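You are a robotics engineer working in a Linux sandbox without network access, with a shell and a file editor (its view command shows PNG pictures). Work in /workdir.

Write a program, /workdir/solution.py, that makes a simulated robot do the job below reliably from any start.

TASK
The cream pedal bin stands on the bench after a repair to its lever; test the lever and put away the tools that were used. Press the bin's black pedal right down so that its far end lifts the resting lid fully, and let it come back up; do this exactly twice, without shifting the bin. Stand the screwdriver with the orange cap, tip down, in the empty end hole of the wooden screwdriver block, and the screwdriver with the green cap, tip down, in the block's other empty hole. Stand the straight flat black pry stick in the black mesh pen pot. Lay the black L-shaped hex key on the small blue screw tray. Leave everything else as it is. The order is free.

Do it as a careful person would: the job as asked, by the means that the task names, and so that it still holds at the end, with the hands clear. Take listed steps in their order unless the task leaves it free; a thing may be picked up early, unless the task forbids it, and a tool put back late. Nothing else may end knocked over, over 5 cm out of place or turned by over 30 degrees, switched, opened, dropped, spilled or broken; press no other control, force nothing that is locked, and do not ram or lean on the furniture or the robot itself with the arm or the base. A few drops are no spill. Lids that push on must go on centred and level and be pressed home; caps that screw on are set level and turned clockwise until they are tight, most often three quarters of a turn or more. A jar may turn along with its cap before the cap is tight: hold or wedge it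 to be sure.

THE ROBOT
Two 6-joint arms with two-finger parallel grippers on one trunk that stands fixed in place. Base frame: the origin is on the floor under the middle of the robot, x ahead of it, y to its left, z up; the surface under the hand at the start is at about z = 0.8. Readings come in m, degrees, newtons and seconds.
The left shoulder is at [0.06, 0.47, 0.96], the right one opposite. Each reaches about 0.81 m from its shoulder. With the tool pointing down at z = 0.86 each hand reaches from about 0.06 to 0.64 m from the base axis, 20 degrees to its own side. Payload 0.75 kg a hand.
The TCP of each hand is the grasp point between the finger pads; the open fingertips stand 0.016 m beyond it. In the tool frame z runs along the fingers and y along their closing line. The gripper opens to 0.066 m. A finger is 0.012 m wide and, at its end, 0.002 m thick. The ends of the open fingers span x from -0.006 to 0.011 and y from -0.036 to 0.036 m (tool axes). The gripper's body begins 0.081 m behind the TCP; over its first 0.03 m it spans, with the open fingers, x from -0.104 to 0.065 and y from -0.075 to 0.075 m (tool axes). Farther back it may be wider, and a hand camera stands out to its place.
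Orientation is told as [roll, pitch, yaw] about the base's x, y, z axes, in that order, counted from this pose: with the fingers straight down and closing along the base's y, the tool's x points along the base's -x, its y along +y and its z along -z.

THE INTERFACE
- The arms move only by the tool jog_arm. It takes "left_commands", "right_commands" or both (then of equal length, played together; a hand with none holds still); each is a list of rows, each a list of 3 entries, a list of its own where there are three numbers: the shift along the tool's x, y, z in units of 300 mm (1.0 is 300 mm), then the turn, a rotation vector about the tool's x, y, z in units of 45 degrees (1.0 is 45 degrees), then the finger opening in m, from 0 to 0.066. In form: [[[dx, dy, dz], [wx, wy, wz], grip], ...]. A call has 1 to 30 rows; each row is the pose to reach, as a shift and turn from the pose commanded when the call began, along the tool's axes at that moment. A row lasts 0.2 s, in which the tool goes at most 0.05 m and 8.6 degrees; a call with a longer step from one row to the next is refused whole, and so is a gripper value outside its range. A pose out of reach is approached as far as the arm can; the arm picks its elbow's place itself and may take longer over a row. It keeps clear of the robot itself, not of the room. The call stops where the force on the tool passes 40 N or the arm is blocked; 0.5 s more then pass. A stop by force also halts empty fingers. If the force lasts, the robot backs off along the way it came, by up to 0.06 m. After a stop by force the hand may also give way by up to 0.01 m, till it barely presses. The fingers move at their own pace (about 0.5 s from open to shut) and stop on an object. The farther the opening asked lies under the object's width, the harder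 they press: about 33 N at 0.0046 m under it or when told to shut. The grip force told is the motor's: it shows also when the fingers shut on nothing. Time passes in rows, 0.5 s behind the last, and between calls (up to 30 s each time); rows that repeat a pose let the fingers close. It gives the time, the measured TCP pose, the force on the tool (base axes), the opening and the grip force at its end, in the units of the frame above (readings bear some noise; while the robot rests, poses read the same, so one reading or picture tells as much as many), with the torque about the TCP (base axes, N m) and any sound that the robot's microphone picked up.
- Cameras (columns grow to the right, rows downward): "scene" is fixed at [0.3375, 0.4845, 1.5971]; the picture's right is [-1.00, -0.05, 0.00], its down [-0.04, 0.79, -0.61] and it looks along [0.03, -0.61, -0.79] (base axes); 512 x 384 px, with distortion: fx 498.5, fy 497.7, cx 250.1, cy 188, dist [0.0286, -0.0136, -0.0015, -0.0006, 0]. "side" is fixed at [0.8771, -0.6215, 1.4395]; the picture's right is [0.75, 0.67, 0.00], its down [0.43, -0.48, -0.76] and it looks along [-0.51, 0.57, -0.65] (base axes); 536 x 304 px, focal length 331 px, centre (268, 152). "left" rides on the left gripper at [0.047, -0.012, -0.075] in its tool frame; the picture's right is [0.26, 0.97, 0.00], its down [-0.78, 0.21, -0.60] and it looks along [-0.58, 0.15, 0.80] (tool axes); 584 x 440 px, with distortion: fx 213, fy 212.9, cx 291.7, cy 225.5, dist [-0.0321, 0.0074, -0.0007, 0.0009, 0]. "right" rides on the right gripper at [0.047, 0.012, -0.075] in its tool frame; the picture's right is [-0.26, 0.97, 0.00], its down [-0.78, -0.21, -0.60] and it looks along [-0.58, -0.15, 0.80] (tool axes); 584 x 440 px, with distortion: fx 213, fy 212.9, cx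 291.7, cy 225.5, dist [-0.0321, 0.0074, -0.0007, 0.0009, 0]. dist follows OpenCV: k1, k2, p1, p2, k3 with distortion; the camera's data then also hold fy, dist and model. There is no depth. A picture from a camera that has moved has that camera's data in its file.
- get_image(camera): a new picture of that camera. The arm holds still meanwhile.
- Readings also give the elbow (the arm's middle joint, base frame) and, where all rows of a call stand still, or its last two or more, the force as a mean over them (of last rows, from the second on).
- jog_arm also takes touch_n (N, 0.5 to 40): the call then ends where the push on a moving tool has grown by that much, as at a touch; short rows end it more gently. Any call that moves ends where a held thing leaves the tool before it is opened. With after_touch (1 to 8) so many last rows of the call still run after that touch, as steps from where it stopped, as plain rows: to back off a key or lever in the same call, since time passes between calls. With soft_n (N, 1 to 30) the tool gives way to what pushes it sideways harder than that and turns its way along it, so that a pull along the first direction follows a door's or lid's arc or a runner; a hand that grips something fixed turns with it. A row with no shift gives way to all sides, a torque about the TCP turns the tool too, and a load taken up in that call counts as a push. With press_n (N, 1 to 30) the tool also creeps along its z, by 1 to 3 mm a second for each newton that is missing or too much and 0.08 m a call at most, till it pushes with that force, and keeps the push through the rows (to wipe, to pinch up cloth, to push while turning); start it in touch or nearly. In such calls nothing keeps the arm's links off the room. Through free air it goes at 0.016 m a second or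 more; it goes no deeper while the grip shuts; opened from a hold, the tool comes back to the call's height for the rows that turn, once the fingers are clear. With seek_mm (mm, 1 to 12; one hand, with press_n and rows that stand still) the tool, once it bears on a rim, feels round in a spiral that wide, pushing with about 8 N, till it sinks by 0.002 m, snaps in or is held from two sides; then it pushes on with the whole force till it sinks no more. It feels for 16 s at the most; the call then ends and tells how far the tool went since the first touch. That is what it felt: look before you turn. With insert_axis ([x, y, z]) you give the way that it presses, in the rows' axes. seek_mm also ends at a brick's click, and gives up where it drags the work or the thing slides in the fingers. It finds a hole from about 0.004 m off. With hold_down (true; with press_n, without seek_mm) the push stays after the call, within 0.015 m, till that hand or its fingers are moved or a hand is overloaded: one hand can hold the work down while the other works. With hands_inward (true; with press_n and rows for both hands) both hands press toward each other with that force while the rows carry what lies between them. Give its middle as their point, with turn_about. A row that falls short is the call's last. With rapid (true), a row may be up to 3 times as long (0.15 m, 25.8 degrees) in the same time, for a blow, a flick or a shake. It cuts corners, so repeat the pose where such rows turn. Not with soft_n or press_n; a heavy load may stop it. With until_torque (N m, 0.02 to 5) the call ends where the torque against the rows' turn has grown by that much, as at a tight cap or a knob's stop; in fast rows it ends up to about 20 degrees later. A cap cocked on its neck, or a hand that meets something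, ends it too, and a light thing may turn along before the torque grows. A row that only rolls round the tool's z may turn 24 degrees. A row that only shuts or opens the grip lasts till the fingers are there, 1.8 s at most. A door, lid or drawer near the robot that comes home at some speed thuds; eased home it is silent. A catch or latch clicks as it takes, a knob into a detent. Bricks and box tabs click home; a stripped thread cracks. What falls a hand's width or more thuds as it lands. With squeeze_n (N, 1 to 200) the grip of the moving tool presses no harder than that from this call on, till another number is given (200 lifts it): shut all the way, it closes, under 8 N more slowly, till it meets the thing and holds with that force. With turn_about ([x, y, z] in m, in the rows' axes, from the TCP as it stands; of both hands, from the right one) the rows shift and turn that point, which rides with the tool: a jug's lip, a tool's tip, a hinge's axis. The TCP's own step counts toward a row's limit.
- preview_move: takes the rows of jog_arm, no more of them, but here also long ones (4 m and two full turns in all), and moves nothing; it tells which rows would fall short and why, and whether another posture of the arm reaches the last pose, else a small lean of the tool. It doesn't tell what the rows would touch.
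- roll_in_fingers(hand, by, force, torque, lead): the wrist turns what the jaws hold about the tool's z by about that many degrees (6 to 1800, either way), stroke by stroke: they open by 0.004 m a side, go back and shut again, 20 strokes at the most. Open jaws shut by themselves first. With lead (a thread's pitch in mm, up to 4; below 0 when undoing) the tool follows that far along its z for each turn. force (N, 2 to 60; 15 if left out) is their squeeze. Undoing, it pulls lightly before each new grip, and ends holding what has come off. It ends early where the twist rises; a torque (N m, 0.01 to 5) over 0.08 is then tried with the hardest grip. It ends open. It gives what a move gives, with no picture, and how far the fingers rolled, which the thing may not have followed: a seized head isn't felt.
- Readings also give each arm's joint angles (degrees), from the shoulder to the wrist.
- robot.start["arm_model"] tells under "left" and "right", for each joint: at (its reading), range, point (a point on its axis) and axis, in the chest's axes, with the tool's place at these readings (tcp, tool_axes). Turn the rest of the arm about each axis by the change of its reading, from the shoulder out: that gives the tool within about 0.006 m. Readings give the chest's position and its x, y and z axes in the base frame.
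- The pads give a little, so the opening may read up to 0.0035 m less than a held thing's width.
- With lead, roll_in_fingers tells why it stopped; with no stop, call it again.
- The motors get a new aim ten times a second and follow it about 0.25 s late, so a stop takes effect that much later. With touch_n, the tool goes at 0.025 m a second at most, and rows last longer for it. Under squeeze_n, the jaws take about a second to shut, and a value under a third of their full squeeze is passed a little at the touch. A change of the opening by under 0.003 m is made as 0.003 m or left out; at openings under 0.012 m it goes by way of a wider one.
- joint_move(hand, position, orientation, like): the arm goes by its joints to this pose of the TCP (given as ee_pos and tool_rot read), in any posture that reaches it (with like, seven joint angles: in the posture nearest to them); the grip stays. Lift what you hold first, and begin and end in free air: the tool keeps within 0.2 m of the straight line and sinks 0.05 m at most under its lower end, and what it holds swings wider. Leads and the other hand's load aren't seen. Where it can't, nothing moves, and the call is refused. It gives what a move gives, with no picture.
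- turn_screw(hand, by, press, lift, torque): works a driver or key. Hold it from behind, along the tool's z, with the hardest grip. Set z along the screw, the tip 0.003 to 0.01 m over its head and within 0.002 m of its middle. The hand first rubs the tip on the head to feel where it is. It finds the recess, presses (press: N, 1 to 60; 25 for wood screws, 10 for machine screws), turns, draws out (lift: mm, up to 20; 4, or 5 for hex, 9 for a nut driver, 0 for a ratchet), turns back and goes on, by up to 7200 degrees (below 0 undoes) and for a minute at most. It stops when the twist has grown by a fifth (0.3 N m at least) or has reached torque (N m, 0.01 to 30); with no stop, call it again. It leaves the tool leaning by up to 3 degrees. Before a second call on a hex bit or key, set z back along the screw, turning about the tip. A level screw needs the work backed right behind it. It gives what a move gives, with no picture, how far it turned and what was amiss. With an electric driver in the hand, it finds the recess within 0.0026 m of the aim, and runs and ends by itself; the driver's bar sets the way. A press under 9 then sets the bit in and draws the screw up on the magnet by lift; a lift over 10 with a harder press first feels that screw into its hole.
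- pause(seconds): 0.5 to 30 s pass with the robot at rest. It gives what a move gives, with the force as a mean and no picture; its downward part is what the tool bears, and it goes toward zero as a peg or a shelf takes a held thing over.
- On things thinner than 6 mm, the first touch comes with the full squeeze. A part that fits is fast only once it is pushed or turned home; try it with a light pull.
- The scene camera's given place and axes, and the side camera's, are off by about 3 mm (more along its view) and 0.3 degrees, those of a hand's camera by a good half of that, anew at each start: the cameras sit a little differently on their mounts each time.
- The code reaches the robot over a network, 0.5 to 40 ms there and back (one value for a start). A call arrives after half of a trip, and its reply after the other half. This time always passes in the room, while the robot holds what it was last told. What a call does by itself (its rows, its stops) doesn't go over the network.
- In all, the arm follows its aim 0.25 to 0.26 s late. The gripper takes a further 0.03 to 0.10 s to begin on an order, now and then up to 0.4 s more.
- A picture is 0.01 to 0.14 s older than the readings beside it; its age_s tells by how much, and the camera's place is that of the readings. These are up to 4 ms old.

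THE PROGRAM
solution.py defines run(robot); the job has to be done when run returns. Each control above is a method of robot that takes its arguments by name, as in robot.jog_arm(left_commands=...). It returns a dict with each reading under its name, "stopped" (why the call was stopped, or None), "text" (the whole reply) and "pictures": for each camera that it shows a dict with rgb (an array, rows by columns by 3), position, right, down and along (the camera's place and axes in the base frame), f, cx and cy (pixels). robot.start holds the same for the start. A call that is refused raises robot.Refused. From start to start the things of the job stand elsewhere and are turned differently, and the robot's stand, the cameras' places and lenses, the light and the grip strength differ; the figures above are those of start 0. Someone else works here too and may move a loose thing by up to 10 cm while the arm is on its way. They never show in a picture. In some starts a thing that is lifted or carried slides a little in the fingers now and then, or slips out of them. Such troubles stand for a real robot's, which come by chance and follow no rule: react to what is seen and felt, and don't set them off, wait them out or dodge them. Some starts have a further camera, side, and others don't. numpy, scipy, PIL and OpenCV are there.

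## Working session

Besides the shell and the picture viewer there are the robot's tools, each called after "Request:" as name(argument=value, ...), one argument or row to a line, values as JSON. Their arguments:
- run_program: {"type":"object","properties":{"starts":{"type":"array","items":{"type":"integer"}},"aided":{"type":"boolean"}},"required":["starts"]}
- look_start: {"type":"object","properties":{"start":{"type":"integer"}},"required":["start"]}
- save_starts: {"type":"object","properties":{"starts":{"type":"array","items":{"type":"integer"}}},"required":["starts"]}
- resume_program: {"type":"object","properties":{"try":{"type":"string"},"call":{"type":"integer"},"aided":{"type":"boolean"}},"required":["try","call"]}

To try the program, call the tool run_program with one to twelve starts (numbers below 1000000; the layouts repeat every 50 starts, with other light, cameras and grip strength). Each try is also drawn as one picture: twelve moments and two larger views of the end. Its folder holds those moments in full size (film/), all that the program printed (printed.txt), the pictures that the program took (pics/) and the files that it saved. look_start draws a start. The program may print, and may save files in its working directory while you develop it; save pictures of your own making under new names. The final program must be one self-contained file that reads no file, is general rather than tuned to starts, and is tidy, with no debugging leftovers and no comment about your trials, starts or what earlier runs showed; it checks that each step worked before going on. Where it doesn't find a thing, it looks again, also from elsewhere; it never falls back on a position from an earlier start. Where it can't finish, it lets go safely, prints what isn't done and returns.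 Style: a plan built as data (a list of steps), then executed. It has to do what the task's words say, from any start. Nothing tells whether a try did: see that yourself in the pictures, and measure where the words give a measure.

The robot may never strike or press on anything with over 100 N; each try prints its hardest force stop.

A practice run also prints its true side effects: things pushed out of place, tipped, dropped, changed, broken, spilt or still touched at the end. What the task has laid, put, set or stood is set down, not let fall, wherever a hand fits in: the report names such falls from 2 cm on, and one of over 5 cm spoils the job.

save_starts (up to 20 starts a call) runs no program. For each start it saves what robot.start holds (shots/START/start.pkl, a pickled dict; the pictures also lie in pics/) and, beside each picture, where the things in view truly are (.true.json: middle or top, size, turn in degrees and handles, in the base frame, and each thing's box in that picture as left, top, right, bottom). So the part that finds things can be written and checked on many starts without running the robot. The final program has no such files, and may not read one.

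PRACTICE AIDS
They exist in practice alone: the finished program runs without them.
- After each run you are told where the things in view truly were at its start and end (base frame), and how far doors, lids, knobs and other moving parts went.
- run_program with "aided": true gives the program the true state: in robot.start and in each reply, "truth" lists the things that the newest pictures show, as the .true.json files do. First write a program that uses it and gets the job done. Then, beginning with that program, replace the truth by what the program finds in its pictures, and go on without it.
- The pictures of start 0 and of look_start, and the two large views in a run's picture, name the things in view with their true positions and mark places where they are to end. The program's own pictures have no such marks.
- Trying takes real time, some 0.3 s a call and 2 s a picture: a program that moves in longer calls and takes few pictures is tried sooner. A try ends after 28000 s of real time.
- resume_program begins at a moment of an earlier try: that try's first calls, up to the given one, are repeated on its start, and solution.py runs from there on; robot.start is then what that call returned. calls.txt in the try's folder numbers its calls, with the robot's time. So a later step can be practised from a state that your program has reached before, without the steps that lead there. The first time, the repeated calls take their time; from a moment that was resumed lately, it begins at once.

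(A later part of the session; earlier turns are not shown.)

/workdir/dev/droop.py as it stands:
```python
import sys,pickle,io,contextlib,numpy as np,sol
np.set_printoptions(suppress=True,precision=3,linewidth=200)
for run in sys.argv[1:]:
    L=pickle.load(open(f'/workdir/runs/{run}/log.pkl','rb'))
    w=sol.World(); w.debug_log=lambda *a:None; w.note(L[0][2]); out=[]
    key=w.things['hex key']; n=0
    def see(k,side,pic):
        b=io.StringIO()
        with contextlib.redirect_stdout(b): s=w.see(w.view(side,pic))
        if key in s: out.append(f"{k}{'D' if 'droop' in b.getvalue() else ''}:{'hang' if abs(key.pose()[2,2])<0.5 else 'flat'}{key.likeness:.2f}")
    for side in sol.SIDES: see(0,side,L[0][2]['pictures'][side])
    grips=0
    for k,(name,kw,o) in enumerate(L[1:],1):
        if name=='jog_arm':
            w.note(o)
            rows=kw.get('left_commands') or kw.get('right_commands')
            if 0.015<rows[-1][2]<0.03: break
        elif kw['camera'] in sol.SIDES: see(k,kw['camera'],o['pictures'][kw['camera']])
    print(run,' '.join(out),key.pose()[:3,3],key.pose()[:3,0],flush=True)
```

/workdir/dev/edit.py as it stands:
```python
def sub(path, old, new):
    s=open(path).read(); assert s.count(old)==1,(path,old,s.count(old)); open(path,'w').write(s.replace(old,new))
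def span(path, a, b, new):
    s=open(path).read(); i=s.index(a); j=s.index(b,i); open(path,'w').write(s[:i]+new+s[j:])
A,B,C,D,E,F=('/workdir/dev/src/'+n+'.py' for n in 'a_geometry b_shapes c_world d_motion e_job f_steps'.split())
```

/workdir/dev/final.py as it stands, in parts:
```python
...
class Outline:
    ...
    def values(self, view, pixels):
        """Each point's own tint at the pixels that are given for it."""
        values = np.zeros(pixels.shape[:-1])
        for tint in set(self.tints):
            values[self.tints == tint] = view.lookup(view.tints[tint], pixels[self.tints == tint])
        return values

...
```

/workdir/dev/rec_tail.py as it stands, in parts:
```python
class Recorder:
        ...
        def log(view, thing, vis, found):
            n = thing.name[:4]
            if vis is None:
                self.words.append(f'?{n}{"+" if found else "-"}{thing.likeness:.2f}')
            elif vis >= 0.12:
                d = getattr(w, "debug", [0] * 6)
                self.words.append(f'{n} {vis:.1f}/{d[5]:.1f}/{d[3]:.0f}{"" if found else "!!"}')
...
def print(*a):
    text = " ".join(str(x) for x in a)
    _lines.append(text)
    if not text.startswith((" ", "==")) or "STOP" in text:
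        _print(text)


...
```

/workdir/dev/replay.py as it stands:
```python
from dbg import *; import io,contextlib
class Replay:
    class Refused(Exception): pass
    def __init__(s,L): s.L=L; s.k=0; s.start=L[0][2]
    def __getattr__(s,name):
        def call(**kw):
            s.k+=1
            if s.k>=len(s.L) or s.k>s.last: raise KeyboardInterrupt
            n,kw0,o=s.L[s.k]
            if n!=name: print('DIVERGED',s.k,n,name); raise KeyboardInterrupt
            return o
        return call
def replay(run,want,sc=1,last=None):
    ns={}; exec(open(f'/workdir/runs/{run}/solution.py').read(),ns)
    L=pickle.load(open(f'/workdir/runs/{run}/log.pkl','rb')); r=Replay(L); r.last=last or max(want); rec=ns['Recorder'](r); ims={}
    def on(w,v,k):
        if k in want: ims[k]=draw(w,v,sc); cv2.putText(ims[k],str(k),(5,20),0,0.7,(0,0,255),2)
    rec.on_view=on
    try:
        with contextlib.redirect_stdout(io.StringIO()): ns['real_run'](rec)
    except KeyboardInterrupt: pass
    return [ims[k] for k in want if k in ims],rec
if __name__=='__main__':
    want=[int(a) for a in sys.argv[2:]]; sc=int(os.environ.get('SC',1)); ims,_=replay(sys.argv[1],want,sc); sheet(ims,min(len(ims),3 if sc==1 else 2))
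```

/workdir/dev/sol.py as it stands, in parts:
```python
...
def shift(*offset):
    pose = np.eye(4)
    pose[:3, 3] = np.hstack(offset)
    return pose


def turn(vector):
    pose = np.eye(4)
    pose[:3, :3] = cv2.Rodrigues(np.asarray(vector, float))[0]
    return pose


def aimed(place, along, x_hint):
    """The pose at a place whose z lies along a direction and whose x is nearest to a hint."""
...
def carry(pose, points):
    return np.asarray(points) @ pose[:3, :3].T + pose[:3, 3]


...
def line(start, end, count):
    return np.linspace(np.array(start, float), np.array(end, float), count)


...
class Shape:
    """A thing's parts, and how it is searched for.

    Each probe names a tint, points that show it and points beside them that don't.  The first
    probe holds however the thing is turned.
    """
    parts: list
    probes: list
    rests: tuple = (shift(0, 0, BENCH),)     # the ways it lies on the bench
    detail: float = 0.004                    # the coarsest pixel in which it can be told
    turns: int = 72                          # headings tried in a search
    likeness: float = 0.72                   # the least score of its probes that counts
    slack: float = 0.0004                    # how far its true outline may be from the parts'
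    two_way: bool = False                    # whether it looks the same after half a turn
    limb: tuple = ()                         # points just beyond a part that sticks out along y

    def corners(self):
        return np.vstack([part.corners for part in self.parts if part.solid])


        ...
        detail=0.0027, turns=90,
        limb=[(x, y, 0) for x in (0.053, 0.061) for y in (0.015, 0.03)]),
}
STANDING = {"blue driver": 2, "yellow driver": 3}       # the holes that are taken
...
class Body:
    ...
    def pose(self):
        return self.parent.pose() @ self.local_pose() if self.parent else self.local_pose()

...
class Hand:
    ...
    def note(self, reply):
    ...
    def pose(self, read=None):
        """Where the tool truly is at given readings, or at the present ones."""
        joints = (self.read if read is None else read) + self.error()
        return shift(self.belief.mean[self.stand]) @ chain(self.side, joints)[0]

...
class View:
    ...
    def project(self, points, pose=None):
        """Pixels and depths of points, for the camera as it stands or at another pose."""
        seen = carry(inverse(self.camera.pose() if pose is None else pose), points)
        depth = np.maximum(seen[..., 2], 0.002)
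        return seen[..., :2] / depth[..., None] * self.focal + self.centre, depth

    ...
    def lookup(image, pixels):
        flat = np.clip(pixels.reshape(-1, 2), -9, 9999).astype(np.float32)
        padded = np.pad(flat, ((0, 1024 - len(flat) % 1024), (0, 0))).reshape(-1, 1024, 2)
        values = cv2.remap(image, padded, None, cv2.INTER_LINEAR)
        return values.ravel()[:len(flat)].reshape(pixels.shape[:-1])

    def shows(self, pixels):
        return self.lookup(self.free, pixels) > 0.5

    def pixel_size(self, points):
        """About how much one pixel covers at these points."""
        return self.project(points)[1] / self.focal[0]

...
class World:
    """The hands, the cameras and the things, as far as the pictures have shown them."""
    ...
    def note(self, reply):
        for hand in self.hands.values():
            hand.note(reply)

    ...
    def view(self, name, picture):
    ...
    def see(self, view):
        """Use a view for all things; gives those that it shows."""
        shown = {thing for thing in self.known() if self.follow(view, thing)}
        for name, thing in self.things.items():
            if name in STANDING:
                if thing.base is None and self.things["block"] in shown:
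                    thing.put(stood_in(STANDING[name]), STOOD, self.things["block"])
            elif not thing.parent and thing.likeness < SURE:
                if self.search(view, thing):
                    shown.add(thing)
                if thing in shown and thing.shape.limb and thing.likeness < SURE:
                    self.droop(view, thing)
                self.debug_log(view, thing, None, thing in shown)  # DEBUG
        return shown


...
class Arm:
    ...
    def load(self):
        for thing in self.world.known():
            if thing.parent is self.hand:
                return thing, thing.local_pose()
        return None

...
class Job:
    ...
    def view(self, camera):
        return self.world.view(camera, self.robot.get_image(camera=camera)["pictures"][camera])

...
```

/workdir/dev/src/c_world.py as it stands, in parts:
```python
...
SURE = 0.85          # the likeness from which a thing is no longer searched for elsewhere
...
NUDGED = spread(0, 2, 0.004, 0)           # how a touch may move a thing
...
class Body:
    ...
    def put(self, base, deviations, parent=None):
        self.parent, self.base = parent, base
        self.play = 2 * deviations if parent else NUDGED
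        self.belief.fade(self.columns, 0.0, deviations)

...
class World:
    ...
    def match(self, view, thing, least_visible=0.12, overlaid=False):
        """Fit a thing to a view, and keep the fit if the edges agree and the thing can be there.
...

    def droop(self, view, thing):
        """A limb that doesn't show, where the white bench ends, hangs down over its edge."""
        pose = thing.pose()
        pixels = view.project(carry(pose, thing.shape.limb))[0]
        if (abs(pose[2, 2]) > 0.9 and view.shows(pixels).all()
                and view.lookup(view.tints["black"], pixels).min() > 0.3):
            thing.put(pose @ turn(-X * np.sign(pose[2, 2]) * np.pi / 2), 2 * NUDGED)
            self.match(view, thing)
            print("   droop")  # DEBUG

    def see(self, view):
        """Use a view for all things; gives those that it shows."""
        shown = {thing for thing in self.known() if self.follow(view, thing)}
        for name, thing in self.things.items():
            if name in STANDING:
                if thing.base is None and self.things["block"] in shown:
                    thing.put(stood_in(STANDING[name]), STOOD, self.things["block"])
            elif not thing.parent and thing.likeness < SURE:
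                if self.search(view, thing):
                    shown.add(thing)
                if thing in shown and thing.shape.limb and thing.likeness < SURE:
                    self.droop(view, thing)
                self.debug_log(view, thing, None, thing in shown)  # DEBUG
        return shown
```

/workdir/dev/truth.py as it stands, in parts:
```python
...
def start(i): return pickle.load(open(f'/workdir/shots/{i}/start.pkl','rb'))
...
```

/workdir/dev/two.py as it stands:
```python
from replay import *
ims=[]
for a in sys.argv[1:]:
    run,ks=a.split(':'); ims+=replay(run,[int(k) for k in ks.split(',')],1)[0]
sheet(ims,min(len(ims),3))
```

```bash
cd /workdir; grep -v "^      " runs/031_start549/debug.txt | sed -n 1,75p | cut -c1-230
```

```text
   [0] left ?scre-0.00 ?bloc-0.00 ?oran+0.77 ?gree+0.77 ?pen -0.00 ?bin+1.00 ?pry +1.00 ?hex +0.83
   droop
   [0] right oran 0.9/1.0/0 gree 0.9/1.0/1 pry  0.8/0.9/0 hex  0.9/1.0/0 ?scre+0.88 ?bloc+1.00 ?oran+1.00 ?gree+1.00 ?pen -0.00 ?hex +0.83
== look over the bench
   droop
   [3] right scre 0.8/1.0/1 bloc 0.9/1.0/0 blue 0.9/1.0/3 yell 0.9/1.0/2 oran 0.9/0.9/0 gree 0.9/1.0/0 pry  0.6/0.9/0 hex  0.8/0.8/1 ?pen -0.00 ?hex +0.85
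   [5] right scre 1.0/1.0/1 bloc 0.9/1.0/0 blue 0.9/1.0/1 yell 0.9/1.0/0 gree 0.4/1.0/0 bin 0.4/1.0/1 ?pen -0.00 ?hex -0.85
   [7] right scre 0.9/1.0/0 bloc 0.2/0.9/1 gree 0.5/1.0/3 ?pen -0.00 ?hex -0.85
   [10] left scre 0.3/1.0/0 oran 0.9/1.0/0 gree 0.9/1.0/1 bin 0.5/0.9/0 pry  1.0/1.0/0 hex  0.4/0.9/0 ?pen -0.00 ?hex +0.85
   [12] left scre 0.2/1.0/0 bloc 0.9/1.0/3 blue 0.4/0.9/0 yell 0.3/1.0/0 bin 0.6/1.0/1 pry  0.1/1.0/0 ?pen +0.92 ?hex -0.85
   [14] left bloc 0.2/1.0/0 oran 0.3/0.8/1 pen  0.5/1.0/0 bin 0.2/0.8/0 pry  0.5/1.0/0 ?hex -0.85
== press the pedal the first time
   press cost 1.14 left [ 0.6  -0.22 -0.77] [-0.72  0.26 -0.64] [-0.006  0.     0.044]
   [16] left bloc 0.3/0.8/1 bin 0.5/1.0/0 ?hex -0.85
   [20] left bloc 0.2/0.8/0 bin 0.4/1.0/0 ?hex -0.85
   [53] left bloc 0.3/0.8/0 bin 0.4/1.0/0 ?hex -0.85
== press the pedal the second time
   press cost 1.14 left [ 0.6  -0.22 -0.77] [-0.72  0.26 -0.64] [-0.006  0.     0.044]
   [56] left bloc 0.3/0.9/0 bin 0.4/1.0/0 ?hex -0.85
   [60] left bloc 0.2/1.0/0 bin 0.4/1.0/0 ?hex -0.85
   [92] left bloc 0.3/1.0/0 bin 0.4/1.0/0 ?hex -0.85
== lay the hex key on the screw tray
   grasp cost 3.13 right [-0.  1.  0.] [1. 0. 0.] [ 0.008 -0.014 -0.   ]
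   [96] right scre 0.9/1.0/1 bloc 0.2/1.0/1 gree 0.1/0.6/0!! bin 0.3/1.0/0 ?hex -0.85
   clutter {1: np.int64(0), -1: np.int64(73)}
   [98] right scre 0.6/1.0/0 bloc 1.0/1.0/0 blue 0.3/1.0/0 yell 0.3/1.0/0 oran 0.2/1.0/0 gree 0.8/1.0/1 hex  0.9/1.0/0 ?hex +0.85
   [100] right scre 0.5/0.9/0 bloc 1.0/1.0/0 gree 0.7/1.0/0 hex  0.8/1.0/0 ?hex +0.85
   grip 0.0048 height 0.2
   [116] right oran 0.7/1.0/0 hex  0.2/0.5/8!!
   spot cost 3.11
   [118] right scre 0.5/1.0/0 hex  0.3/0.8/3
   doubt 2.6 True True
   [121] left scre 0.9/1.0/1 bloc 0.3/0.8/5 oran 0.5/0.9/1 gree 0.8/0.9/0 hex  0.8/0.5/4!! hex  0.8/0.5/4!!
   doubt 2.6 True True
   [123] left scre 0.7/1.0/0 bloc 0.8/1.0/0 blue 0.3/1.0/1 yell 0.5/1.0/1 oran 0.6/1.0/1 gree 0.9/1.0/0 bin 0.1/0.9/0 hex  0.5/0.7/1
   doubt 1.1 True True
   [130] right scre 0.5/1.0/0 hex  0.2/0.6/5!!
   miss [  0.2  -0.7 -31.3]
   [149] right scre 0.2/1.0/1 hex  0.2/0.7/1
   rest [-2.4 -0.8 10.1] first -9.4
   [153] right scre 0.5/1.0/10!! scre 0.5/1.0/10 bloc 0.7/0.9/4 hex  0.8/1.0/15
   after True [-0.0004  0.0304  0.0077] [ 0.97 -0.21  0.09]
== stand the green screwdriver in the inner hole
   grasp cost 0.24 right [ 0.5  -0.   -0.87] [-0.87 -0.   -0.5 ] [0.028 0.    0.011]
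   [156] right scre 0.8/1.0/1 bloc 0.9/1.0/4 blue 1.0/1.0/1 yell 1.0/1.0/1 oran 0.1/1.0/0 gree 0.9/1.0/0
   [158] right scre 0.6/1.0/0 bloc 1.0/1.0/0 blue 0.9/1.0/0 yell 0.9/1.0/0 oran 0.1/1.0/0 gree 0.8/1.0/0
   grip 0.0125 height 0.9
   [173] right scre 0.5/1.0/0 blue 0.5/1.0/1 yell 0.9/1.0/0 gree 0.6/0.9/0
   spot cost 0.23
   [176] right scre 0.6/1.0/0 bloc 0.6/1.0/0 blue 0.7/1.0/0 yell 0.8/1.0/0 gree 0.6/1.0/1 bin 0.3/1.0/0 hex  1.0/0.9/7
   [178] right scre 0.1/0.5/0!! bloc 0.1/0.5/0!! blue 0.4/1.0/2 yell 0.7/1.0/0 gree 0.6/1.0/0 hex  0.6/1.0/4!! hex  0.6/1.0/4
   doubt 1.6 True True
   [181] left scre 0.7/0.9/1 bloc 0.9/1.0/2 oran 0.9/0.9/1 gree 0.3/1.0/1 pry  0.9/1.0/0 hex  0.9/0.8/2
   doubt 1.4 True True
   [184] left scre 0.4/0.9/0 bloc 0.9/1.0/0 blue 0.5/1.0/0 yell 0.3/1.0/0 oran 0.1/0.9/0 gree 0.2/1.0/0 bin 0.3/1.0/0
   doubt 1.1 True True
   [191] right bloc 0.1/1.0/0 blue 0.3/1.0/0 yell 0.6/1.0/0 gree 0.6/1.0/0 hex  0.5/1.0/0
   miss [  0.6  -0.6 -48.5]
   [211] right bloc 0.1/1.0/0!! blue 0.7/1.0/0 yell 0.7/1.0/0 gree 0.6/1.0/0 hex  0.2/1.0/0
   rest [ 1.1 -0.6 -1.4] first 1.3
   [215] right bloc 0.6/1.0/0 blue 0.9/1.0/1 yell 0.7/1.0/0 gree 0.9/1.0/0 bin 0.1/0.5/0!!
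   after True [-0.0191 -0.0003  0.1346] [ 0. -0. -1.]
== stand the orange screwdriver in the end hole
   grasp cost 0.39 right [ 0.5  -0.   -0.87] [-0.87 -0.   -0.5 ] [0.028 0.    0.011]
   [219] right scre 0.6/1.0/0 bloc 0.7/0.9/0 blue 1.0/1.0/1 yell 0.4/1.0/0 oran 0.9/1.0/0 gree 1.0/1.0/1 bin 0.2/0.8/0 pry  0.3/1.0/0 hex  0.3/1.0/1
   [221] right scre 0.2/1.0/0 bloc 0.6/0.9/0 blue 1.0/1.0/1 yell 0.6/1.0/0 oran 0.8/1.0/0 gree 1.0/1.0/0 bin 0.2/0.9/0 pry  0.1/1.0/0
   grip 0.0125 height 0.9
   [237] right scre 0.4/1.0/0 bloc 0.3/0.8/0 oran 0.6/1.0/0
   spot cost 0.33
   [240] right scre 0.6/1.0/0 bloc 0.3/1.0/0 blue 0.9/1.0/0 yell 0.8/1.0/0 oran 0.5/1.0/0 gree 0.6/1.0/0 pen  0.3/1.0/0 bin 0.4/1.0/0 hex  1.0/0.9/2
   [242] right bloc 0.2/1.0/0 blue 0.5/1.0/1 yell 0.6/1.0/0 oran 0.5/1.0/0 gree 0.2/1.0/0 hex  0.2/1.0/0
   doubt 1.6 True True
   [245] left scre 0.7/0.8/1 bloc 0.8/1.0/3 oran 0.4/1.0/1 gree 0.2/0.7/0!! pry  0.9/1.0/1 hex  0.9/0.8/1
   doubt 1.1 True True
   [256] right bloc 0.2/1.0/0 blue 0.5/1.0/0 yell 0.6/1.0/0 oran 0.6/1.0/0 gree 0.2/1.0/0 hex  0.1/1.0/0
```

```bash
cd /workdir/dev; export OMP_NUM_THREADS=1 OPENBLAS_NUM_THREADS=1; ls ../runs | grep -E "start(29|79|129|229|279|329|49|199|529)$"; python two.py 031_start549:3,98,100,116,149,153
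```

```text
024_start129
024_start29
024_start79
025_start229
025_start279
025_start329
026_start199
030_start529
```

View /workdir/dev/s0.png

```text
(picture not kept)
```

```bash
cd /workdir/dev; export OMP_NUM_THREADS=1 OPENBLAS_NUM_THREADS=1; cat > limb.py <<'E'
import sys,pickle,io,contextlib,numpy as np,sol
np.set_printoptions(suppress=True,precision=2,linewidth=220,floatmode='fixed')
xs=np.array([0.030,0.033,0.036,0.039,0.042,0.0447,0.047,0.050,0.053,0.056,0.061])
print(' '*34,xs*100)
for run in sys.argv[1:]:
    L=pickle.load(open(f'/workdir/runs/{run}/log.pkl','rb'))
    w=sol.World(); w.debug_log=lambda *a:None; w.note(L[0][2]); w.droop=lambda *a:None
    key=w.things['hex key']
    def see(k,side,pic):
        v=w.view(side,pic); s=w.see(v)
        if key in s:
            for f in (1,-1):
                pts=np.array([[(x,f*y,0) for y in (0.015,0.021,0.027)] for x in xs])
                px=v.project(sol.carry(key.pose(),pts))[0]
                if v.shows(px).all():
                    print(f"{run[4:]:9} {k:3} {side:5} L{key.likeness:.2f} px{1000*v.pixel_size(key.pose()[:3,3]):.1f} {f:+}",v.lookup(v.tints['black'],px).mean(1),flush=True)
    for side in sol.SIDES: see(0,side,L[0][2]['pictures'][side])
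    for k,(name,kw,o) in enumerate(L[1:],1):
        if name=='jog_arm':
            w.note(o)
            rows=kw.get('left_commands') or kw.get('right_commands')
            if 0.015<rows[-1][2]<0.03: break
        elif kw['camera'] in sol.SIDES: see(k,kw['camera'],o['pictures'][kw['camera']])
E
(python limb.py 031_start549 026_start199 > l1.txt &  python limb.py 025_start229 025_start279 025_start329 024_start79 > l2.txt; wait); cat l1.txt l2.txt
```

```text
                                   [3.00 3.30 3.60 3.90 4.20 4.47 4.70 5.00 5.30 5.60 6.10]
start549    0 right L0.83 px1.6 +1 [-0.21 -0.19 -0.13 -0.02  0.60  1.00  0.98  0.67  0.68  0.68  0.67]
start549    0 right L0.83 px1.6 -1 [-0.25 -0.24 -0.26  0.18  0.81  0.81  0.81  0.80  0.79  0.80  0.81]
start549    3 right L0.85 px1.3 +1 [-0.15 -0.11 -0.06  0.09  0.70  1.00  1.03  0.61  0.62  0.62  0.61]
start549    3 right L0.85 px1.3 -1 [-0.15 -0.16 -0.15  0.14  0.73  0.74  0.72  0.72  0.72  0.73  0.72]
start549   98 right L0.85 px0.8 +1 [-0.18 -0.17 -0.15  0.01  0.74  1.03  1.19  0.62  0.64  0.63  0.63]
start549   98 right L0.85 px0.8 -1 [-0.22 -0.23 -0.22 -0.09  0.56  0.72  0.73  0.76  0.80  0.86  0.93]
start549  100 right L0.85 px0.6 +1 [-0.15 -0.15 -0.11  0.04  0.78  1.05  1.22  0.60  0.59  0.59  0.59]
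start549  100 right L0.85 px0.6 -1 [-0.23 -0.24 -0.23 -0.13  0.50  0.69  0.71  0.74  0.78  0.90  0.95]
start199    0 right L0.84 px1.5 +1 [-0.15 -0.12 -0.05  0.07  0.58  1.00  0.89  0.61  0.62  0.60  0.60]
start199    0 right L0.84 px1.5 -1 [-0.19 -0.18 -0.18  0.23  0.73  0.73  0.73  0.72  0.72  0.73  0.74]
start199    3 right L0.88 px1.3 +1 [-0.07 -0.06  0.01  0.13  0.63  0.99  0.89  0.55  0.54  0.55  0.55]
start199    3 right L0.88 px1.3 -1 [-0.10 -0.10 -0.10  0.18  0.67  0.67  0.66  0.67  0.65  0.67  0.66]
start199   99 right L0.88 px0.7 +1 [-0.21 -0.21 -0.16  0.01  0.75  1.04  0.91  0.60  0.60  0.60  0.56]
start199   99 right L0.88 px0.7 -1 [-0.24 -0.24 -0.21  0.80  1.13  1.12  1.09  1.05  1.02  0.88  0.64]
start199  101 right L0.88 px0.5 +1 [-0.23 -0.24 -0.17  0.04  0.90  1.04  0.93  0.49  0.48  0.47  0.45]
start199  101 right L0.88 px0.5 -1 [-0.27 -0.27 -0.19  0.82  0.80  0.78  0.76  0.63  0.51  0.47  0.48]
                                   [3.00 3.30 3.60 3.90 4.20 4.47 4.70 5.00 5.30 5.60 6.10]
start229    0 right L0.83 px1.6 +1 [-0.20 -0.19 -0.18 -0.19  0.42  0.84  0.84  0.83  0.84  0.86  0.95]
start229    0 right L0.83 px1.6 -1 [-0.19 -0.20 -0.20 -0.20 -0.22 -0.24 -0.14  0.77  0.94  1.02  1.11]
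start229   97 right L0.83 px0.7 +1 [0.00 1.04 1.17 1.18 1.18 1.16 1.19 1.19 1.21 1.24 1.25]
start229   97 right L0.83 px0.7 -1 [-0.22 -0.21 -0.20  0.38  1.10  1.10  1.06  0.95  0.97  1.03  1.04]
start229   99 right L0.83 px0.5 +1 [0.02 1.03 1.02 1.03 1.01 1.01 1.01 1.00 1.00 1.00 1.10]
start229   99 right L0.83 px0.5 -1 [-0.19 -0.19 -0.20  0.48  0.86  0.84  0.84  0.96  0.99  0.99  0.98]
start279    0 right L0.83 px1.5 +1 [-0.15 -0.15 -0.15 -0.07  0.49  0.86  0.89  0.92  0.97  1.03  1.07]
start279    0 right L0.83 px1.5 -1 [-0.11 -0.13 -0.14 -0.14 -0.13 -0.12  0.10  0.75  0.93  0.95  1.07]
start279   99 right L0.83 px0.7 +1 [-0.22 -0.21 -0.19 -0.09  0.89  1.16  1.18  1.16  1.16  1.14  1.13]
start279   99 right L0.83 px0.7 -1 [-0.29 -0.30 -0.32 -0.32 -0.31 -0.30 -0.05  0.98  1.10  1.03  1.03]
start279  101 right L0.83 px0.5 +1 [-0.24 -0.22 -0.22 -0.04  0.92  1.02  1.01  1.00  0.97  0.98  0.98]
start279  101 right L0.83 px0.5 -1 [-0.25 -0.28 -0.30 -0.31 -0.31 -0.32  0.07  0.80  0.80  0.80  0.91]
start329    0 right L0.83 px1.6 +1 [-0.15 -0.15 -0.14 -0.13  0.45  0.87  0.89  0.91  0.92  0.94  1.01]
start329    0 right L0.83 px1.6 -1 [-0.14 -0.14 -0.15 -0.16 -0.16 -0.17 -0.06  0.74  0.97  1.05  1.16]
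start329  100 right L0.83 px0.6 +1 [-0.18 -0.17 -0.17 -0.05  1.03  1.18  1.18  1.21  1.22  1.22  1.22]
start329  100 right L0.83 px0.6 -1 [-0.23 -0.24 -0.26 -0.27 -0.25 -0.27  0.10  1.03  1.05  1.05  0.96]
start329  102 right L0.83 px0.5 +1 [-0.13 -0.15 -0.12  0.08  1.00  1.03  1.04  1.02  1.03  1.02  1.00]
start329  102 right L0.83 px0.5 -1 [-0.19 -0.21 -0.24 -0.23 -0.24 -0.24  0.28  0.86  0.84  0.87  1.00]
start79     0 right L0.83 px1.6 +1 [-0.16 -0.15 -0.14 -0.15  0.36  0.85  0.85  0.87  0.88  0.90  0.92]
start79     0 right L0.83 px1.6 -1 [-0.14 -0.14 -0.15 -0.15 -0.16 -0.17 -0.08  0.76  1.07  1.11  1.13]
start79   100 right L0.83 px0.7 +1 [-0.17 -0.18 -0.16 -0.06  1.03  1.20  1.20  1.21  1.22  1.24  1.25]
start79   100 right L0.83 px0.7 -1 [-0.29 -0.29 -0.28 -0.29 -0.27 -0.27  0.04  1.09  1.04  0.97  1.01]
start79   102 right L0.83 px0.5 +1 [-0.18 -0.15 -0.16  0.04  1.03  1.04  1.04  1.04  1.08  1.17  1.25]
start79   102 right L0.83 px0.5 -1 [-0.28 -0.28 -0.30 -0.30 -0.29 -0.30  0.22  0.82  0.81  0.81  0.99]
```

```bash
cd /workdir; cp dev/final.py solution.py; md5sum solution.py; ls shots | wc -l; python - <<'E'
import json,glob
for d in sorted(glob.glob('/workdir/shots/*'),key=lambda p:int(p.split('/')[-1]) if p.split('/')[-1].isdigit() else 0):
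    got=None
    for f in glob.glob(d+'/**/*.true.json',recursive=True):
        t=json.load(open(f)); t=t if isinstance(t,list) else t.get('things',t)
        for o in (t if isinstance(t,list) else t.values()):
            if isinstance(o,dict) and o.get('name')=='hex key': got=o
    if got and (got.get('middle') or [1])[0]<0.30: print(d.split('/')[-1],got.get('middle'),{k:v for k,v in got.items() if 'turn' in k})
E
```

```text
e436940c40398d7d6586ebc422f2c23a  solution.py
58
```

```bash
cd /workdir/dev; python - <<'E'
from edit import *
sub(B, '''    limb: tuple = ()                         # points just beyond a part that sticks out along y
''', '''    limb: tuple = ()                         # points on a part that sticks out along y; beyond it
''')
sub(B, '''        limb=[(x, y, 0) for x in (0.053, 0.061) for y in (0.015, 0.03)]),
''', '''        limb=[line((x, 0.015, 0), (x, 0.027, 0), 3) for x in (0.0455, 0.054)]),
''')
span(C, '    def droop(self, view, thing):', '    def see(self, view):', '''    def droop(self, view, thing):
        """A limb that doesn't show, where the white bench ends, hangs down over its edge."""
        pose = thing.pose()
        pixels = view.project(carry(pose, thing.shape.limb))[0]
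        on, beyond = view.lookup(view.tints["black"], pixels)
        if abs(pose[2, 2]) > 0.9 and view.shows(pixels).all() and beyond.min() > 0.3:
            print("   limb %.2f" % np.mean(on - beyond))  # DEBUG
            if np.mean(on - beyond) > 0.15:
                thing.likeness = SURE
            else:
                thing.put(pose @ turn(-X * np.sign(pose[2, 2]) * np.pi / 2), 2 * NUDGED)
                self.match(view, thing)
                print("   droop")  # DEBUG

''')
E
grep -n -A22 "def droop" src/c_world.py; cat build.sh; ls ../shots/29 ../shots/29/pics 2>/dev/null; head -c 600 $(find ../shots/29 -name '*.true.json' | head -1)
```

```text
473:    def droop(self, view, thing):
474-        """A limb that doesn't show, where the white bench ends, hangs down over its edge."""
475-        pose = thing.pose()
476-        pixels = view.project(carry(pose, thing.shape.limb))[0]
477-        on, beyond = view.lookup(view.tints["black"], pixels)
478-        if abs(pose[2, 2]) > 0.9 and view.shows(pixels).all() and beyond.min() > 0.3:
479-            print("   limb %.2f" % np.mean(on - beyond))  # DEBUG
480-            if np.mean(on - beyond) > 0.15:
481-                thing.likeness = SURE
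482-            else:
483-                thing.put(pose @ turn(-X * np.sign(pose[2, 2]) * np.pi / 2), 2 * NUDGED)
484-                self.match(view, thing)
485-                print("   droop")  # DEBUG
486-
487-    def see(self, view):
488-        """Use a view for all things; gives those that it shows."""
489-        shown = {thing for thing in self.known() if self.follow(view, thing)}
490-        for name, thing in self.things.items():
491-            if name in STANDING:
492-                if thing.base is None and self.things["block"] in shown:
493-                    thing.put(stood_in(STANDING[name]), STOOD, self.things["block"])
494-            elif not thing.parent and thing.likeness < SURE:
495-                if self.search(view, thing):
#!/bin/bash
# dev build: sol.py (module) and ../solution.py (recorder wrapper)
cd /workdir/dev/src; cat a_*.py b_*.py c_*.py d_*.py e_*.py f_*.py > /workdir/dev/sol.py
cat /workdir/dev/sol.py /workdir/dev/rec_tail.py > /workdir/solution.py
../shots/29:
pics
start.pkl

../shots/29/pics:
000_left.json
000_left.png
000_left.true.json
000_right.json
000_right.png
000_right.true.json
000_scene.json
000_scene.png
000_scene.true.json
000_side.json
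000_side.png
000_side.true.json
{"time_s": 0.0, "things": [{"name": "star driver", "centre": [0.353, 0.12, 0.807], "size": [0.014, 0.014, 0.135], "yaw": -90.0, "tilt": 90, "foot_top_z": [0.8, 0.814], "box": [262, 126, 293, 148]}, {"name": "orange driver's hole", "top": [0.56, 0.054, 0.805], "size": [0.008, 0.008], "yaw": -90.0}, {"name": "five point driver", "centre": [0.373, 0.0, 0.807], "size": [0.014, 0.014, 0.135], "yaw": -90.0, "tilt": 90, "foot_top_z": [0.8, 0.814], "box": [242, 151, 274, 175]}, {"name": "green driver's hole", "top": [0.56, 0.018, 0.805], "size": [0.008, 0.008], "yaw": -90.0}, {"name": "nylon pry stick
```

Request:
save_starts(
  starts=[1029,1079,1129,1179,1229,1279,1329,1379,1429,1479,1049,1099,1149,1199,1249,1299,1349,1399,1449,1499],
)

```text
shots/1029: start.pkl, pics/000_scene.true.json, pics/000_right.true.json, pics/000_left.true.json, pics/000_side.true.json
shots/1079: start.pkl, pics/000_scene.true.json, pics/000_right.true.json, pics/000_left.true.json, pics/000_side.true.json
shots/1129: start.pkl, pics/000_scene.true.json, pics/000_right.true.json, pics/000_left.true.json, pics/000_side.true.json
shots/1179: start.pkl, pics/000_scene.true.json, pics/000_right.true.json, pics/000_left.true.json, pics/000_side.true.json
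shots/1229: start.pkl, pics/000_scene.true.json, pics/000_right.true.json, pics/000_left.true.json, pics/000_side.true.json
shots/1279: start.pkl, pics/000_scene.true.json, pics/000_right.true.json, pics/000_left.true.json, pics/000_side.true.json
shots/1329: start.pkl, pics/000_scene.true.json, pics/000_right.true.json, pics/000_left.true.json, pics/000_side.true.json
shots/1379: start.pkl, pics/000_scene.true.json, pics/000_right.true.json, pics/000_left.true.json, pics/000_side.true.json
shots/1429: start.pkl, pics/000_scene.true.json, pics/000_right.true.json, pics/000_left.true.json, pics/000_side.true.json
shots/1479: start.pkl, pics/000_scene.true.json, pics/000_right.true.json, pics/000_left.true.json, pics/000_side.true.json
shots/1049: start.pkl, pics/000_scene.true.json, pics/000_right.true.json, pics/000_left.true.json, pics/000_side.true.json
shots/1099: start.pkl, pics/000_scene.true.json, pics/000_right.true.json, pics/000_left.true.json, pics/000_side.true.json
shots/1149: start.pkl, pics/000_scene.true.json, pics/000_right.true.json, pics/000_left.true.json, pics/000_side.true.json
shots/1199: start.pkl, pics/000_scene.true.json, pics/000_right.true.json, pics/000_left.true.json, pics/000_side.true.json
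shots/1249: start.pkl, pics/000_scene.true.json, pics/000_right.true.json, pics/000_left.true.json, pics/000_side.true.json
shots/1299: start.pkl, pics/000_scene.true.json, pics/000_right.true.json, pics/000_left.true.json, pics/000_side.true.json
shots/1349: start.pkl, pics/000_scene.true.json, pics/000_right.true.json, pics/000_left.true.json, pics/000_side.true.json
shots/1399: start.pkl, pics/000_scene.true.json, pics/000_right.true.json, pics/000_left.true.json, pics/000_side.true.json
shots/1449: start.pkl, pics/000_scene.true.json, pics/000_right.true.json, pics/000_left.true.json, pics/000_side.true.json
shots/1499: start.pkl, pics/000_scene.true.json, pics/000_right.true.json, pics/000_left.true.json, pics/000_side.true.json
```

```bash
cd /workdir/dev; export OMP_NUM_THREADS=1 OPENBLAS_NUM_THREADS=1; cat src/a_*.py src/b_*.py src/c_*.py src/d_*.py src/e_*.py src/f_*.py > sol.py
cat > hang.py <<'E'
import sys,pickle,io,contextlib,json,glob,numpy as np,sol
for n in sys.argv[1:]:
    S=pickle.load(open(f'/workdir/shots/{n}/start.pkl','rb'))
    truth=[o for f in glob.glob(f'/workdir/shots/{n}/pics/*.true.json') for o in json.load(open(f))['things'] if o['name']=='hex key']
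    w=sol.World(); w.debug_log=lambda *a:None; w.note(S); b=io.StringIO()
    with contextlib.redirect_stdout(b):
        for side in sol.SIDES: w.see(w.view(side,S['pictures'][side]))
    key=w.things['hex key']
    got='none' if key.base is None else 'hang' if abs(key.pose()[2,2])<0.5 else 'flat'
    true='?' if not truth else 'hang' if truth[0]['centre'][2]<0.798 else 'flat'
    if b.getvalue() or got!=true: print(n,'true',true,'got',got,'L%.2f'%key.likeness,' '.join(b.getvalue().split()),'' if got==true else '<<<',flush=True)
E
all=$(ls ../shots | sort -n); a=$(echo "$all" | awk 'NR%2'); b=$(echo "$all" | awk 'NR%2==0'); (python hang.py $a > l1.txt & python hang.py $b > l2.txt; wait); sort -k3,3 -k1,1n l1.txt l2.txt; echo "$all" | wc -l
```

```text
4 true flat got flat L0.85 limb 0.52 
49 true flat got hang L0.83 limb 0.01 droop <<<
1249 true flat got flat L0.85 limb 0.33 
1299 true flat got flat L0.85 limb 0.36 
1349 true flat got flat L0.85 limb 0.33 
1399 true flat got flat L0.85 limb 0.34 
1449 true flat got hang L0.83 limb 0.02 droop <<<
1499 true flat got flat L0.85 limb 0.32 
29 true hang got hang L0.83 limb -0.00 droop 
1029 true hang got hang L0.83 limb -0.10 droop 
1079 true hang got hang L0.83 limb -0.08 droop 
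1129 true hang got hang L0.83 limb -0.11 droop 
1179 true hang got hang L0.83 limb -0.12 droop 
1229 true hang got hang L0.83 limb -0.01 droop 
1279 true hang got hang L0.83 limb -0.02 droop 
1329 true hang got hang L0.83 limb -0.01 droop 
1379 true hang got hang L0.83 limb -0.02 droop 
1429 true hang got hang L0.83 limb -0.02 droop 
1479 true hang got hang L0.83 limb -0.01 droop 
78
```

```bash
cd /workdir/dev; export OMP_NUM_THREADS=1 OPENBLAS_NUM_THREADS=1; python - <<'E'
from edit import *
span(C, '    def droop(self, view, thing):', '    def see(self, view):', '''    def place_limb(self, view, thing):
        """Where the white bench ends, a limb that shows on neither side hangs over the edge."""
        pose = thing.pose()
        sides = [pose, pose @ turn(X * np.pi)]
        pixels = view.project(np.stack([carry(side, thing.shape.limb) for side in sides], 1))[0]
        on, beyond = view.lookup(view.tints["black"], pixels)
        if abs(pose[2, 2]) > 0.9 and view.shows(pixels).all() and beyond[0].min() > 0.3:
            contrasts = (on - beyond).mean(1)
            print("   limb", np.round(contrasts, 2))  # DEBUG
            if contrasts.max() > 0.15:
                thing.put(sides[np.argmax(contrasts)], NUDGED)
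                thing.likeness = SURE
            else:
                thing.put(pose @ turn(-X * np.sign(pose[2, 2]) * np.pi / 2), 2 * NUDGED)
            self.match(view, thing)

''')
sub(C, "self.droop(view, thing)", "self.place_limb(view, thing)")
E
cat src/a_*.py src/b_*.py src/c_*.py src/d_*.py src/e_*.py src/f_*.py > sol.py
sed -i "s/if b.getvalue() or got!=true: print(n,/if b.getvalue() or got!=true or int(n)%50==49: print(n,np.round(key.pose()[:3,1],1) if key.base is not None else '',/" hang.py
all=$(ls ../shots | sort -n); a=$(echo "$all" | awk 'NR%2'); b=$(echo "$all" | awk 'NR%2==0'); (python hang.py $a > l1.txt & python hang.py $b > l2.txt; wait); awk '{print $1%50, $0}' l1.txt l2.txt | sort -k1,1n -k2,2n
sed -i "s/'D' if 'droop' in b.getvalue() else ''/' '.join(b.getvalue().split())/" droop.py
(python droop.py 031_start549 026_start199 024_start29 024_start129 > l1.txt &  python droop.py 025_start229 025_start279 025_start329 024_start79 > l2.txt; wait); cat l1.txt l2.txt
```

```text
4 4 [-1. -0. -0.] true flat got flat L0.85 limb [ 0.52 -0.08] 
29 29 [ 0. -0. -1.] true hang got hang L0.83 limb [-0. -1.27] 
29 1029 [-0. -0. -1.] true hang got hang L0.83 limb [-0.1 -1.11] 
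29 1079 [-0. -0. -1.] true hang got hang L0.83 limb [-0.08 -1.02] 
29 1129 [-0.  0. -1.] true hang got hang L0.83 limb [-0.11 -1.1 ] 
29 1179 [-0. -0. -1.] true hang got hang L0.83 limb [-0.12 -1.05] 
29 1229 [ 0. -0. -1.] true hang got hang L0.83 limb [-0.01 -1.2 ] 
29 1279 [ 0. -0. -1.] true hang got hang L0.83 limb [-0.02 -1.1 ] 
29 1329 [ 0. -0. -1.] true hang got hang L0.83 limb [-0.01 -1.2 ] 
29 1379 [ 0. -0. -1.] true hang got hang L0.83 limb [-0.02 -1.22] 
29 1429 [ 0. -0. -1.] true hang got hang L0.83 limb [-0.02 -1.27] 
29 1479 [ 0. -0. -1.] true hang got hang L0.83 limb [-0.01 -1.14] 
49 49 [-0. -0. -1.] true flat got hang L0.83 limb [0.01 0.1 ] <<<
49 1049 [ 0.1 -1.  -0. ] true flat got flat L0.86  
49 1099 [-0.1  1.  -0. ] true flat got flat L0.83  
49 1149 [ 0.1 -1.   0. ] true flat got flat L0.93  
49 1199 [ 0.1 -1.   0. ] true flat got flat L0.88  
49 1249 [ 0.1 -1.  -0. ] true flat got flat L0.85 limb [ 0.33 -0. ] 
49 1299 [ 0.1 -1.   0. ] true flat got flat L0.85 limb [0.36 0.02] 
49 1349 [ 0.1 -1.   0. ] true flat got flat L0.85 limb [0.33 0. ] 
49 1399 [ 0.1 -1.   0. ] true flat got flat L0.85 limb [ 0.34 -0.01] 
49 1449 [ 0.1 -1.   0. ] true flat got flat L0.85 limb [0.02 0.3 ] 
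49 1499 [ 0.1 -1.  -0. ] true flat got flat L0.85 limb [0.32 0. ] 
031_start549 0:flat0.83 0limb [0.34 0.02]:flat0.85 3:flat0.85 10:flat0.85 98:flat0.85 100:flat0.85 [ 0.285 -0.194  0.803] [-0.994 -0.11   0.   ]
026_start199 0:flat0.83 0limb [0.39 0. ]:flat0.85 3:flat0.85 10:flat0.85 99:flat0.85 101:flat0.85 [ 0.283 -0.194  0.802] [-0.994 -0.111  0.   ]
024_start29 0:flat0.73 0limb [-0.01 -1.28]:hang0.83 3:hang0.83 10:hang0.83 98:hang0.83 100:hang0.83 [ 0.276 -0.067  0.803] [-0.986  0.166 -0.   ]
024_start129 0limb [-0.01 -1.11]:hang0.83 3:hang0.83 11:hang0.83 102:hang0.83 104:hang0.83 [ 0.276 -0.066  0.803] [-0.986  0.169 -0.   ]
025_start229 0:flat0.74 0limb [ 0. -1.2]:hang0.83 3:hang0.83 10:hang0.83 97:hang0.83 99:hang0.83 [ 0.276 -0.065  0.803] [-0.984  0.176 -0.   ]
025_start279 0limb [-0.12 -1. ]:hang0.83 3:hang0.83 10:hang0.83 99:hang0.83 101:hang0.83 [ 0.278 -0.063  0.803] [-0.987  0.163  0.   ]
025_start329 0:flat0.74 0limb [-0.04 -1.15]:hang0.83 3:hang0.83 11:hang0.83 100:hang0.83 102:hang0.83 [ 0.276 -0.069  0.803] [-0.985  0.172 -0.   ]
024_start79 0limb [-0.02 -1.26]:hang0.83 3:hang0.83 10:hang0.83 100:hang0.83 102:hang0.83 [ 0.277 -0.065  0.803] [-0.986  0.165 -0.   ]
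```

```bash
cd /workdir/dev; export OMP_NUM_THREADS=1 OPENBLAS_NUM_THREADS=1; python - <<'E'
from edit import *
span(C, '    def place_limb(self, view, thing):', '    def see(self, view):', '''    def place_limb(self, view, thing):
        """Where the white bench ends, a limb that shows on neither side hangs over the edge."""
        pose = thing.pose()
        sides = [aimed(pose[:3, 3], up, pose[:3, 0]) for up in (Z, -Z)]
        strips = [[[carry(side @ shift((off + gap) * X), thing.shape.limb)
                    for off in (-0.002, 0, 0.002)] for side in sides] for gap in (0, 0.008)]
        pixels = view.project(np.array(strips))[0]
        on, beyond = view.lookup(view.tints["black"], pixels)
        if view.shows(pixels).all() and beyond[:, -1].min() > 0.3:
            contrasts = (on - beyond).min(2).max(1)
            print("   limb", np.round(contrasts, 2))  # DEBUG
            if contrasts.max() > 0.2:
                thing.put(sides[np.argmax(contrasts)], NUDGED)
                thing.likeness = SURE
            elif abs(pose[2, 2]) > 0.9:
                thing.put(sides[0] @ turn(-X * np.pi / 2), 2 * NUDGED)
            self.match(view, thing)

''')
sub(B, '''    limb: tuple = ()                         # points on a part that sticks out along y; beyond it
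''', '''    limb: tuple = ()                         # points on a part that sticks out along y
''')
sub(B, '''        limb=[line((x, 0.015, 0), (x, 0.027, 0), 3) for x in (0.0455, 0.054)]),
''', '''        limb=[(0.0455, y, 0) for y in (0.015, 0.021, 0.027)]),
''')
E
cat src/a_*.py src/b_*.py src/c_*.py src/d_*.py src/e_*.py src/f_*.py > sol.py
all=$(ls ../shots | sort -n); a=$(echo "$all" | awk 'NR%2'); b=$(echo "$all" | awk 'NR%2==0'); (python hang.py $a > l1.txt & python hang.py $b > l2.txt; wait); awk '{print $1%50, $0}' l1.txt l2.txt | sort -k1,1n -k2,2n
(python droop.py 031_start549 026_start199 024_start29 024_start129 > l1.txt &  python droop.py 025_start229 025_start279 025_start329 024_start79 > l2.txt; wait); cat l1.txt l2.txt
```

```text
4 4 [-1. -0.  0.] true flat got flat L0.85 limb [-0.06 0.54] 
29 29 [-0. -0. -1.] true hang got hang L0.83 limb [-0.02 -1.22] 
29 1029 [-0. -0. -1.] true hang got hang L0.83 limb [-0.15 -1.1 ] 
29 1079 [-0. -0. -1.] true hang got hang L0.83 limb [-0.08 -1.02] 
29 1129 [-0. -0. -1.] true hang got hang L0.83 limb [-0.15 -1.1 ] 
29 1179 [-0. -0. -1.] true hang got hang L0.83 limb [-0.16 -1. ] 
29 1229 [-0. -0. -1.] true hang got hang L0.83 limb [-0.01 -1.17] 
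29 1279 [-0. -0. -1.] true hang got hang L0.83 limb [-0.03 -1.09] 
29 1329 [-0. -0. -1.] true hang got hang L0.83 limb [-0.02 -1.22] 
29 1379 [-0. -0. -1.] true hang got hang L0.83 limb [-0.02 -1.18] 
29 1429 [-0. -0. -1.] true hang got hang L0.83 limb [-0.02 -1.24] 
29 1479 [-0. -0. -1.] true hang got hang L0.83 limb [-0.02 -1.13] 
49 49 [ 0.1 -1.   0. ] true flat got flat L0.85 limb [0.29 0. ] 
49 1049 [ 0.1 -1.  -0. ] true flat got flat L0.86  
49 1099 [-0.1  1.  -0. ] true flat got flat L0.83  
49 1149 [ 0.1 -1.   0. ] true flat got flat L0.93  
49 1199 [ 0.1 -1.   0. ] true flat got flat L0.88  
49 1249 [ 0.1 -1.   0. ] true flat got flat L0.85 limb [ 0.3 -0. ] 
49 1299 [ 0.1 -1.   0. ] true flat got flat L0.85 limb [0.32 0. ] 
49 1349 [ 0.1 -1.   0. ] true flat got flat L0.85 limb [ 0.32 -0. ] 
49 1399 [ 0.1 -1.   0. ] true flat got flat L0.85 limb [ 0.33 -0. ] 
49 1449 [ 0.1 -1.   0. ] true flat got flat L0.85 limb [0.3 0. ] 
49 1499 [ 0.1 -1.   0. ] true flat got flat L0.85 limb [0.28 0.01] 
031_start549 0:flat0.83 0limb [0.32 0. ]:flat0.85 3:flat0.85 10:flat0.85 98:flat0.85 100:flat0.85 [ 0.285 -0.194  0.803] [-0.994 -0.11   0.   ]
026_start199 0:flat0.83 0limb [0.35 0.01]:flat0.85 3:flat0.85 10:flat0.85 99:flat0.85 101:flat0.85 [ 0.283 -0.194  0.802] [-0.994 -0.111  0.   ]
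024_start29 0:flat0.73 0limb [-0.02 -1.22]:hang0.83 3:hang0.83 10:hang0.83 98limb [-0.01 -0.02]:hang0.83 100limb [-0.01 -0.03]:hang0.83 [ 0.276 -0.067  0.803] [-0.986  0.166  0.   ]
024_start129 0limb [-0.02 -1.1 ]:hang0.83 3:hang0.83 11:hang0.83 102limb [-0.03 -0. ]:hang0.83 104limb [-0.04 -0.03]:hang0.83 [ 0.277 -0.066  0.803] [-0.986  0.167  0.   ]
025_start229 0:flat0.74 0limb [-0.02 -1.17]:hang0.83 3:hang0.83 10:hang0.83 97limb [-0.11 -0.01]:hang0.83 99limb [-0. -0.45]:hang0.83 [ 0.276 -0.065  0.803] [-0.985  0.172  0.   ]
025_start279 0limb [-0.15 -0.96]:hang0.83 3:hang0.83 10:hang0.83 99limb [-0.02 0. ]:hang0.83 101limb [-0.02 -0.05]:hang0.83 [ 0.278 -0.063  0.803] [-0.987  0.163  0.   ]
025_start329 0:flat0.74 0limb [-0.04 -1.13]:hang0.83 3:hang0.83 11:hang0.83 100limb [-0.01 -0.06]:hang0.83 102limb [ 0.01 -0.44]:hang0.83 [ 0.276 -0.069  0.803] [-0.985  0.172  0.   ]
024_start79 0limb [-0.03 -1.2 ]:hang0.83 3:hang0.83 10:hang0.83 100limb [-0.01 -0.01]:hang0.83 102limb [-0.42 -0.4 ]:hang0.83 [ 0.277 -0.065  0.803] [-0.986  0.165  0.   ]
```

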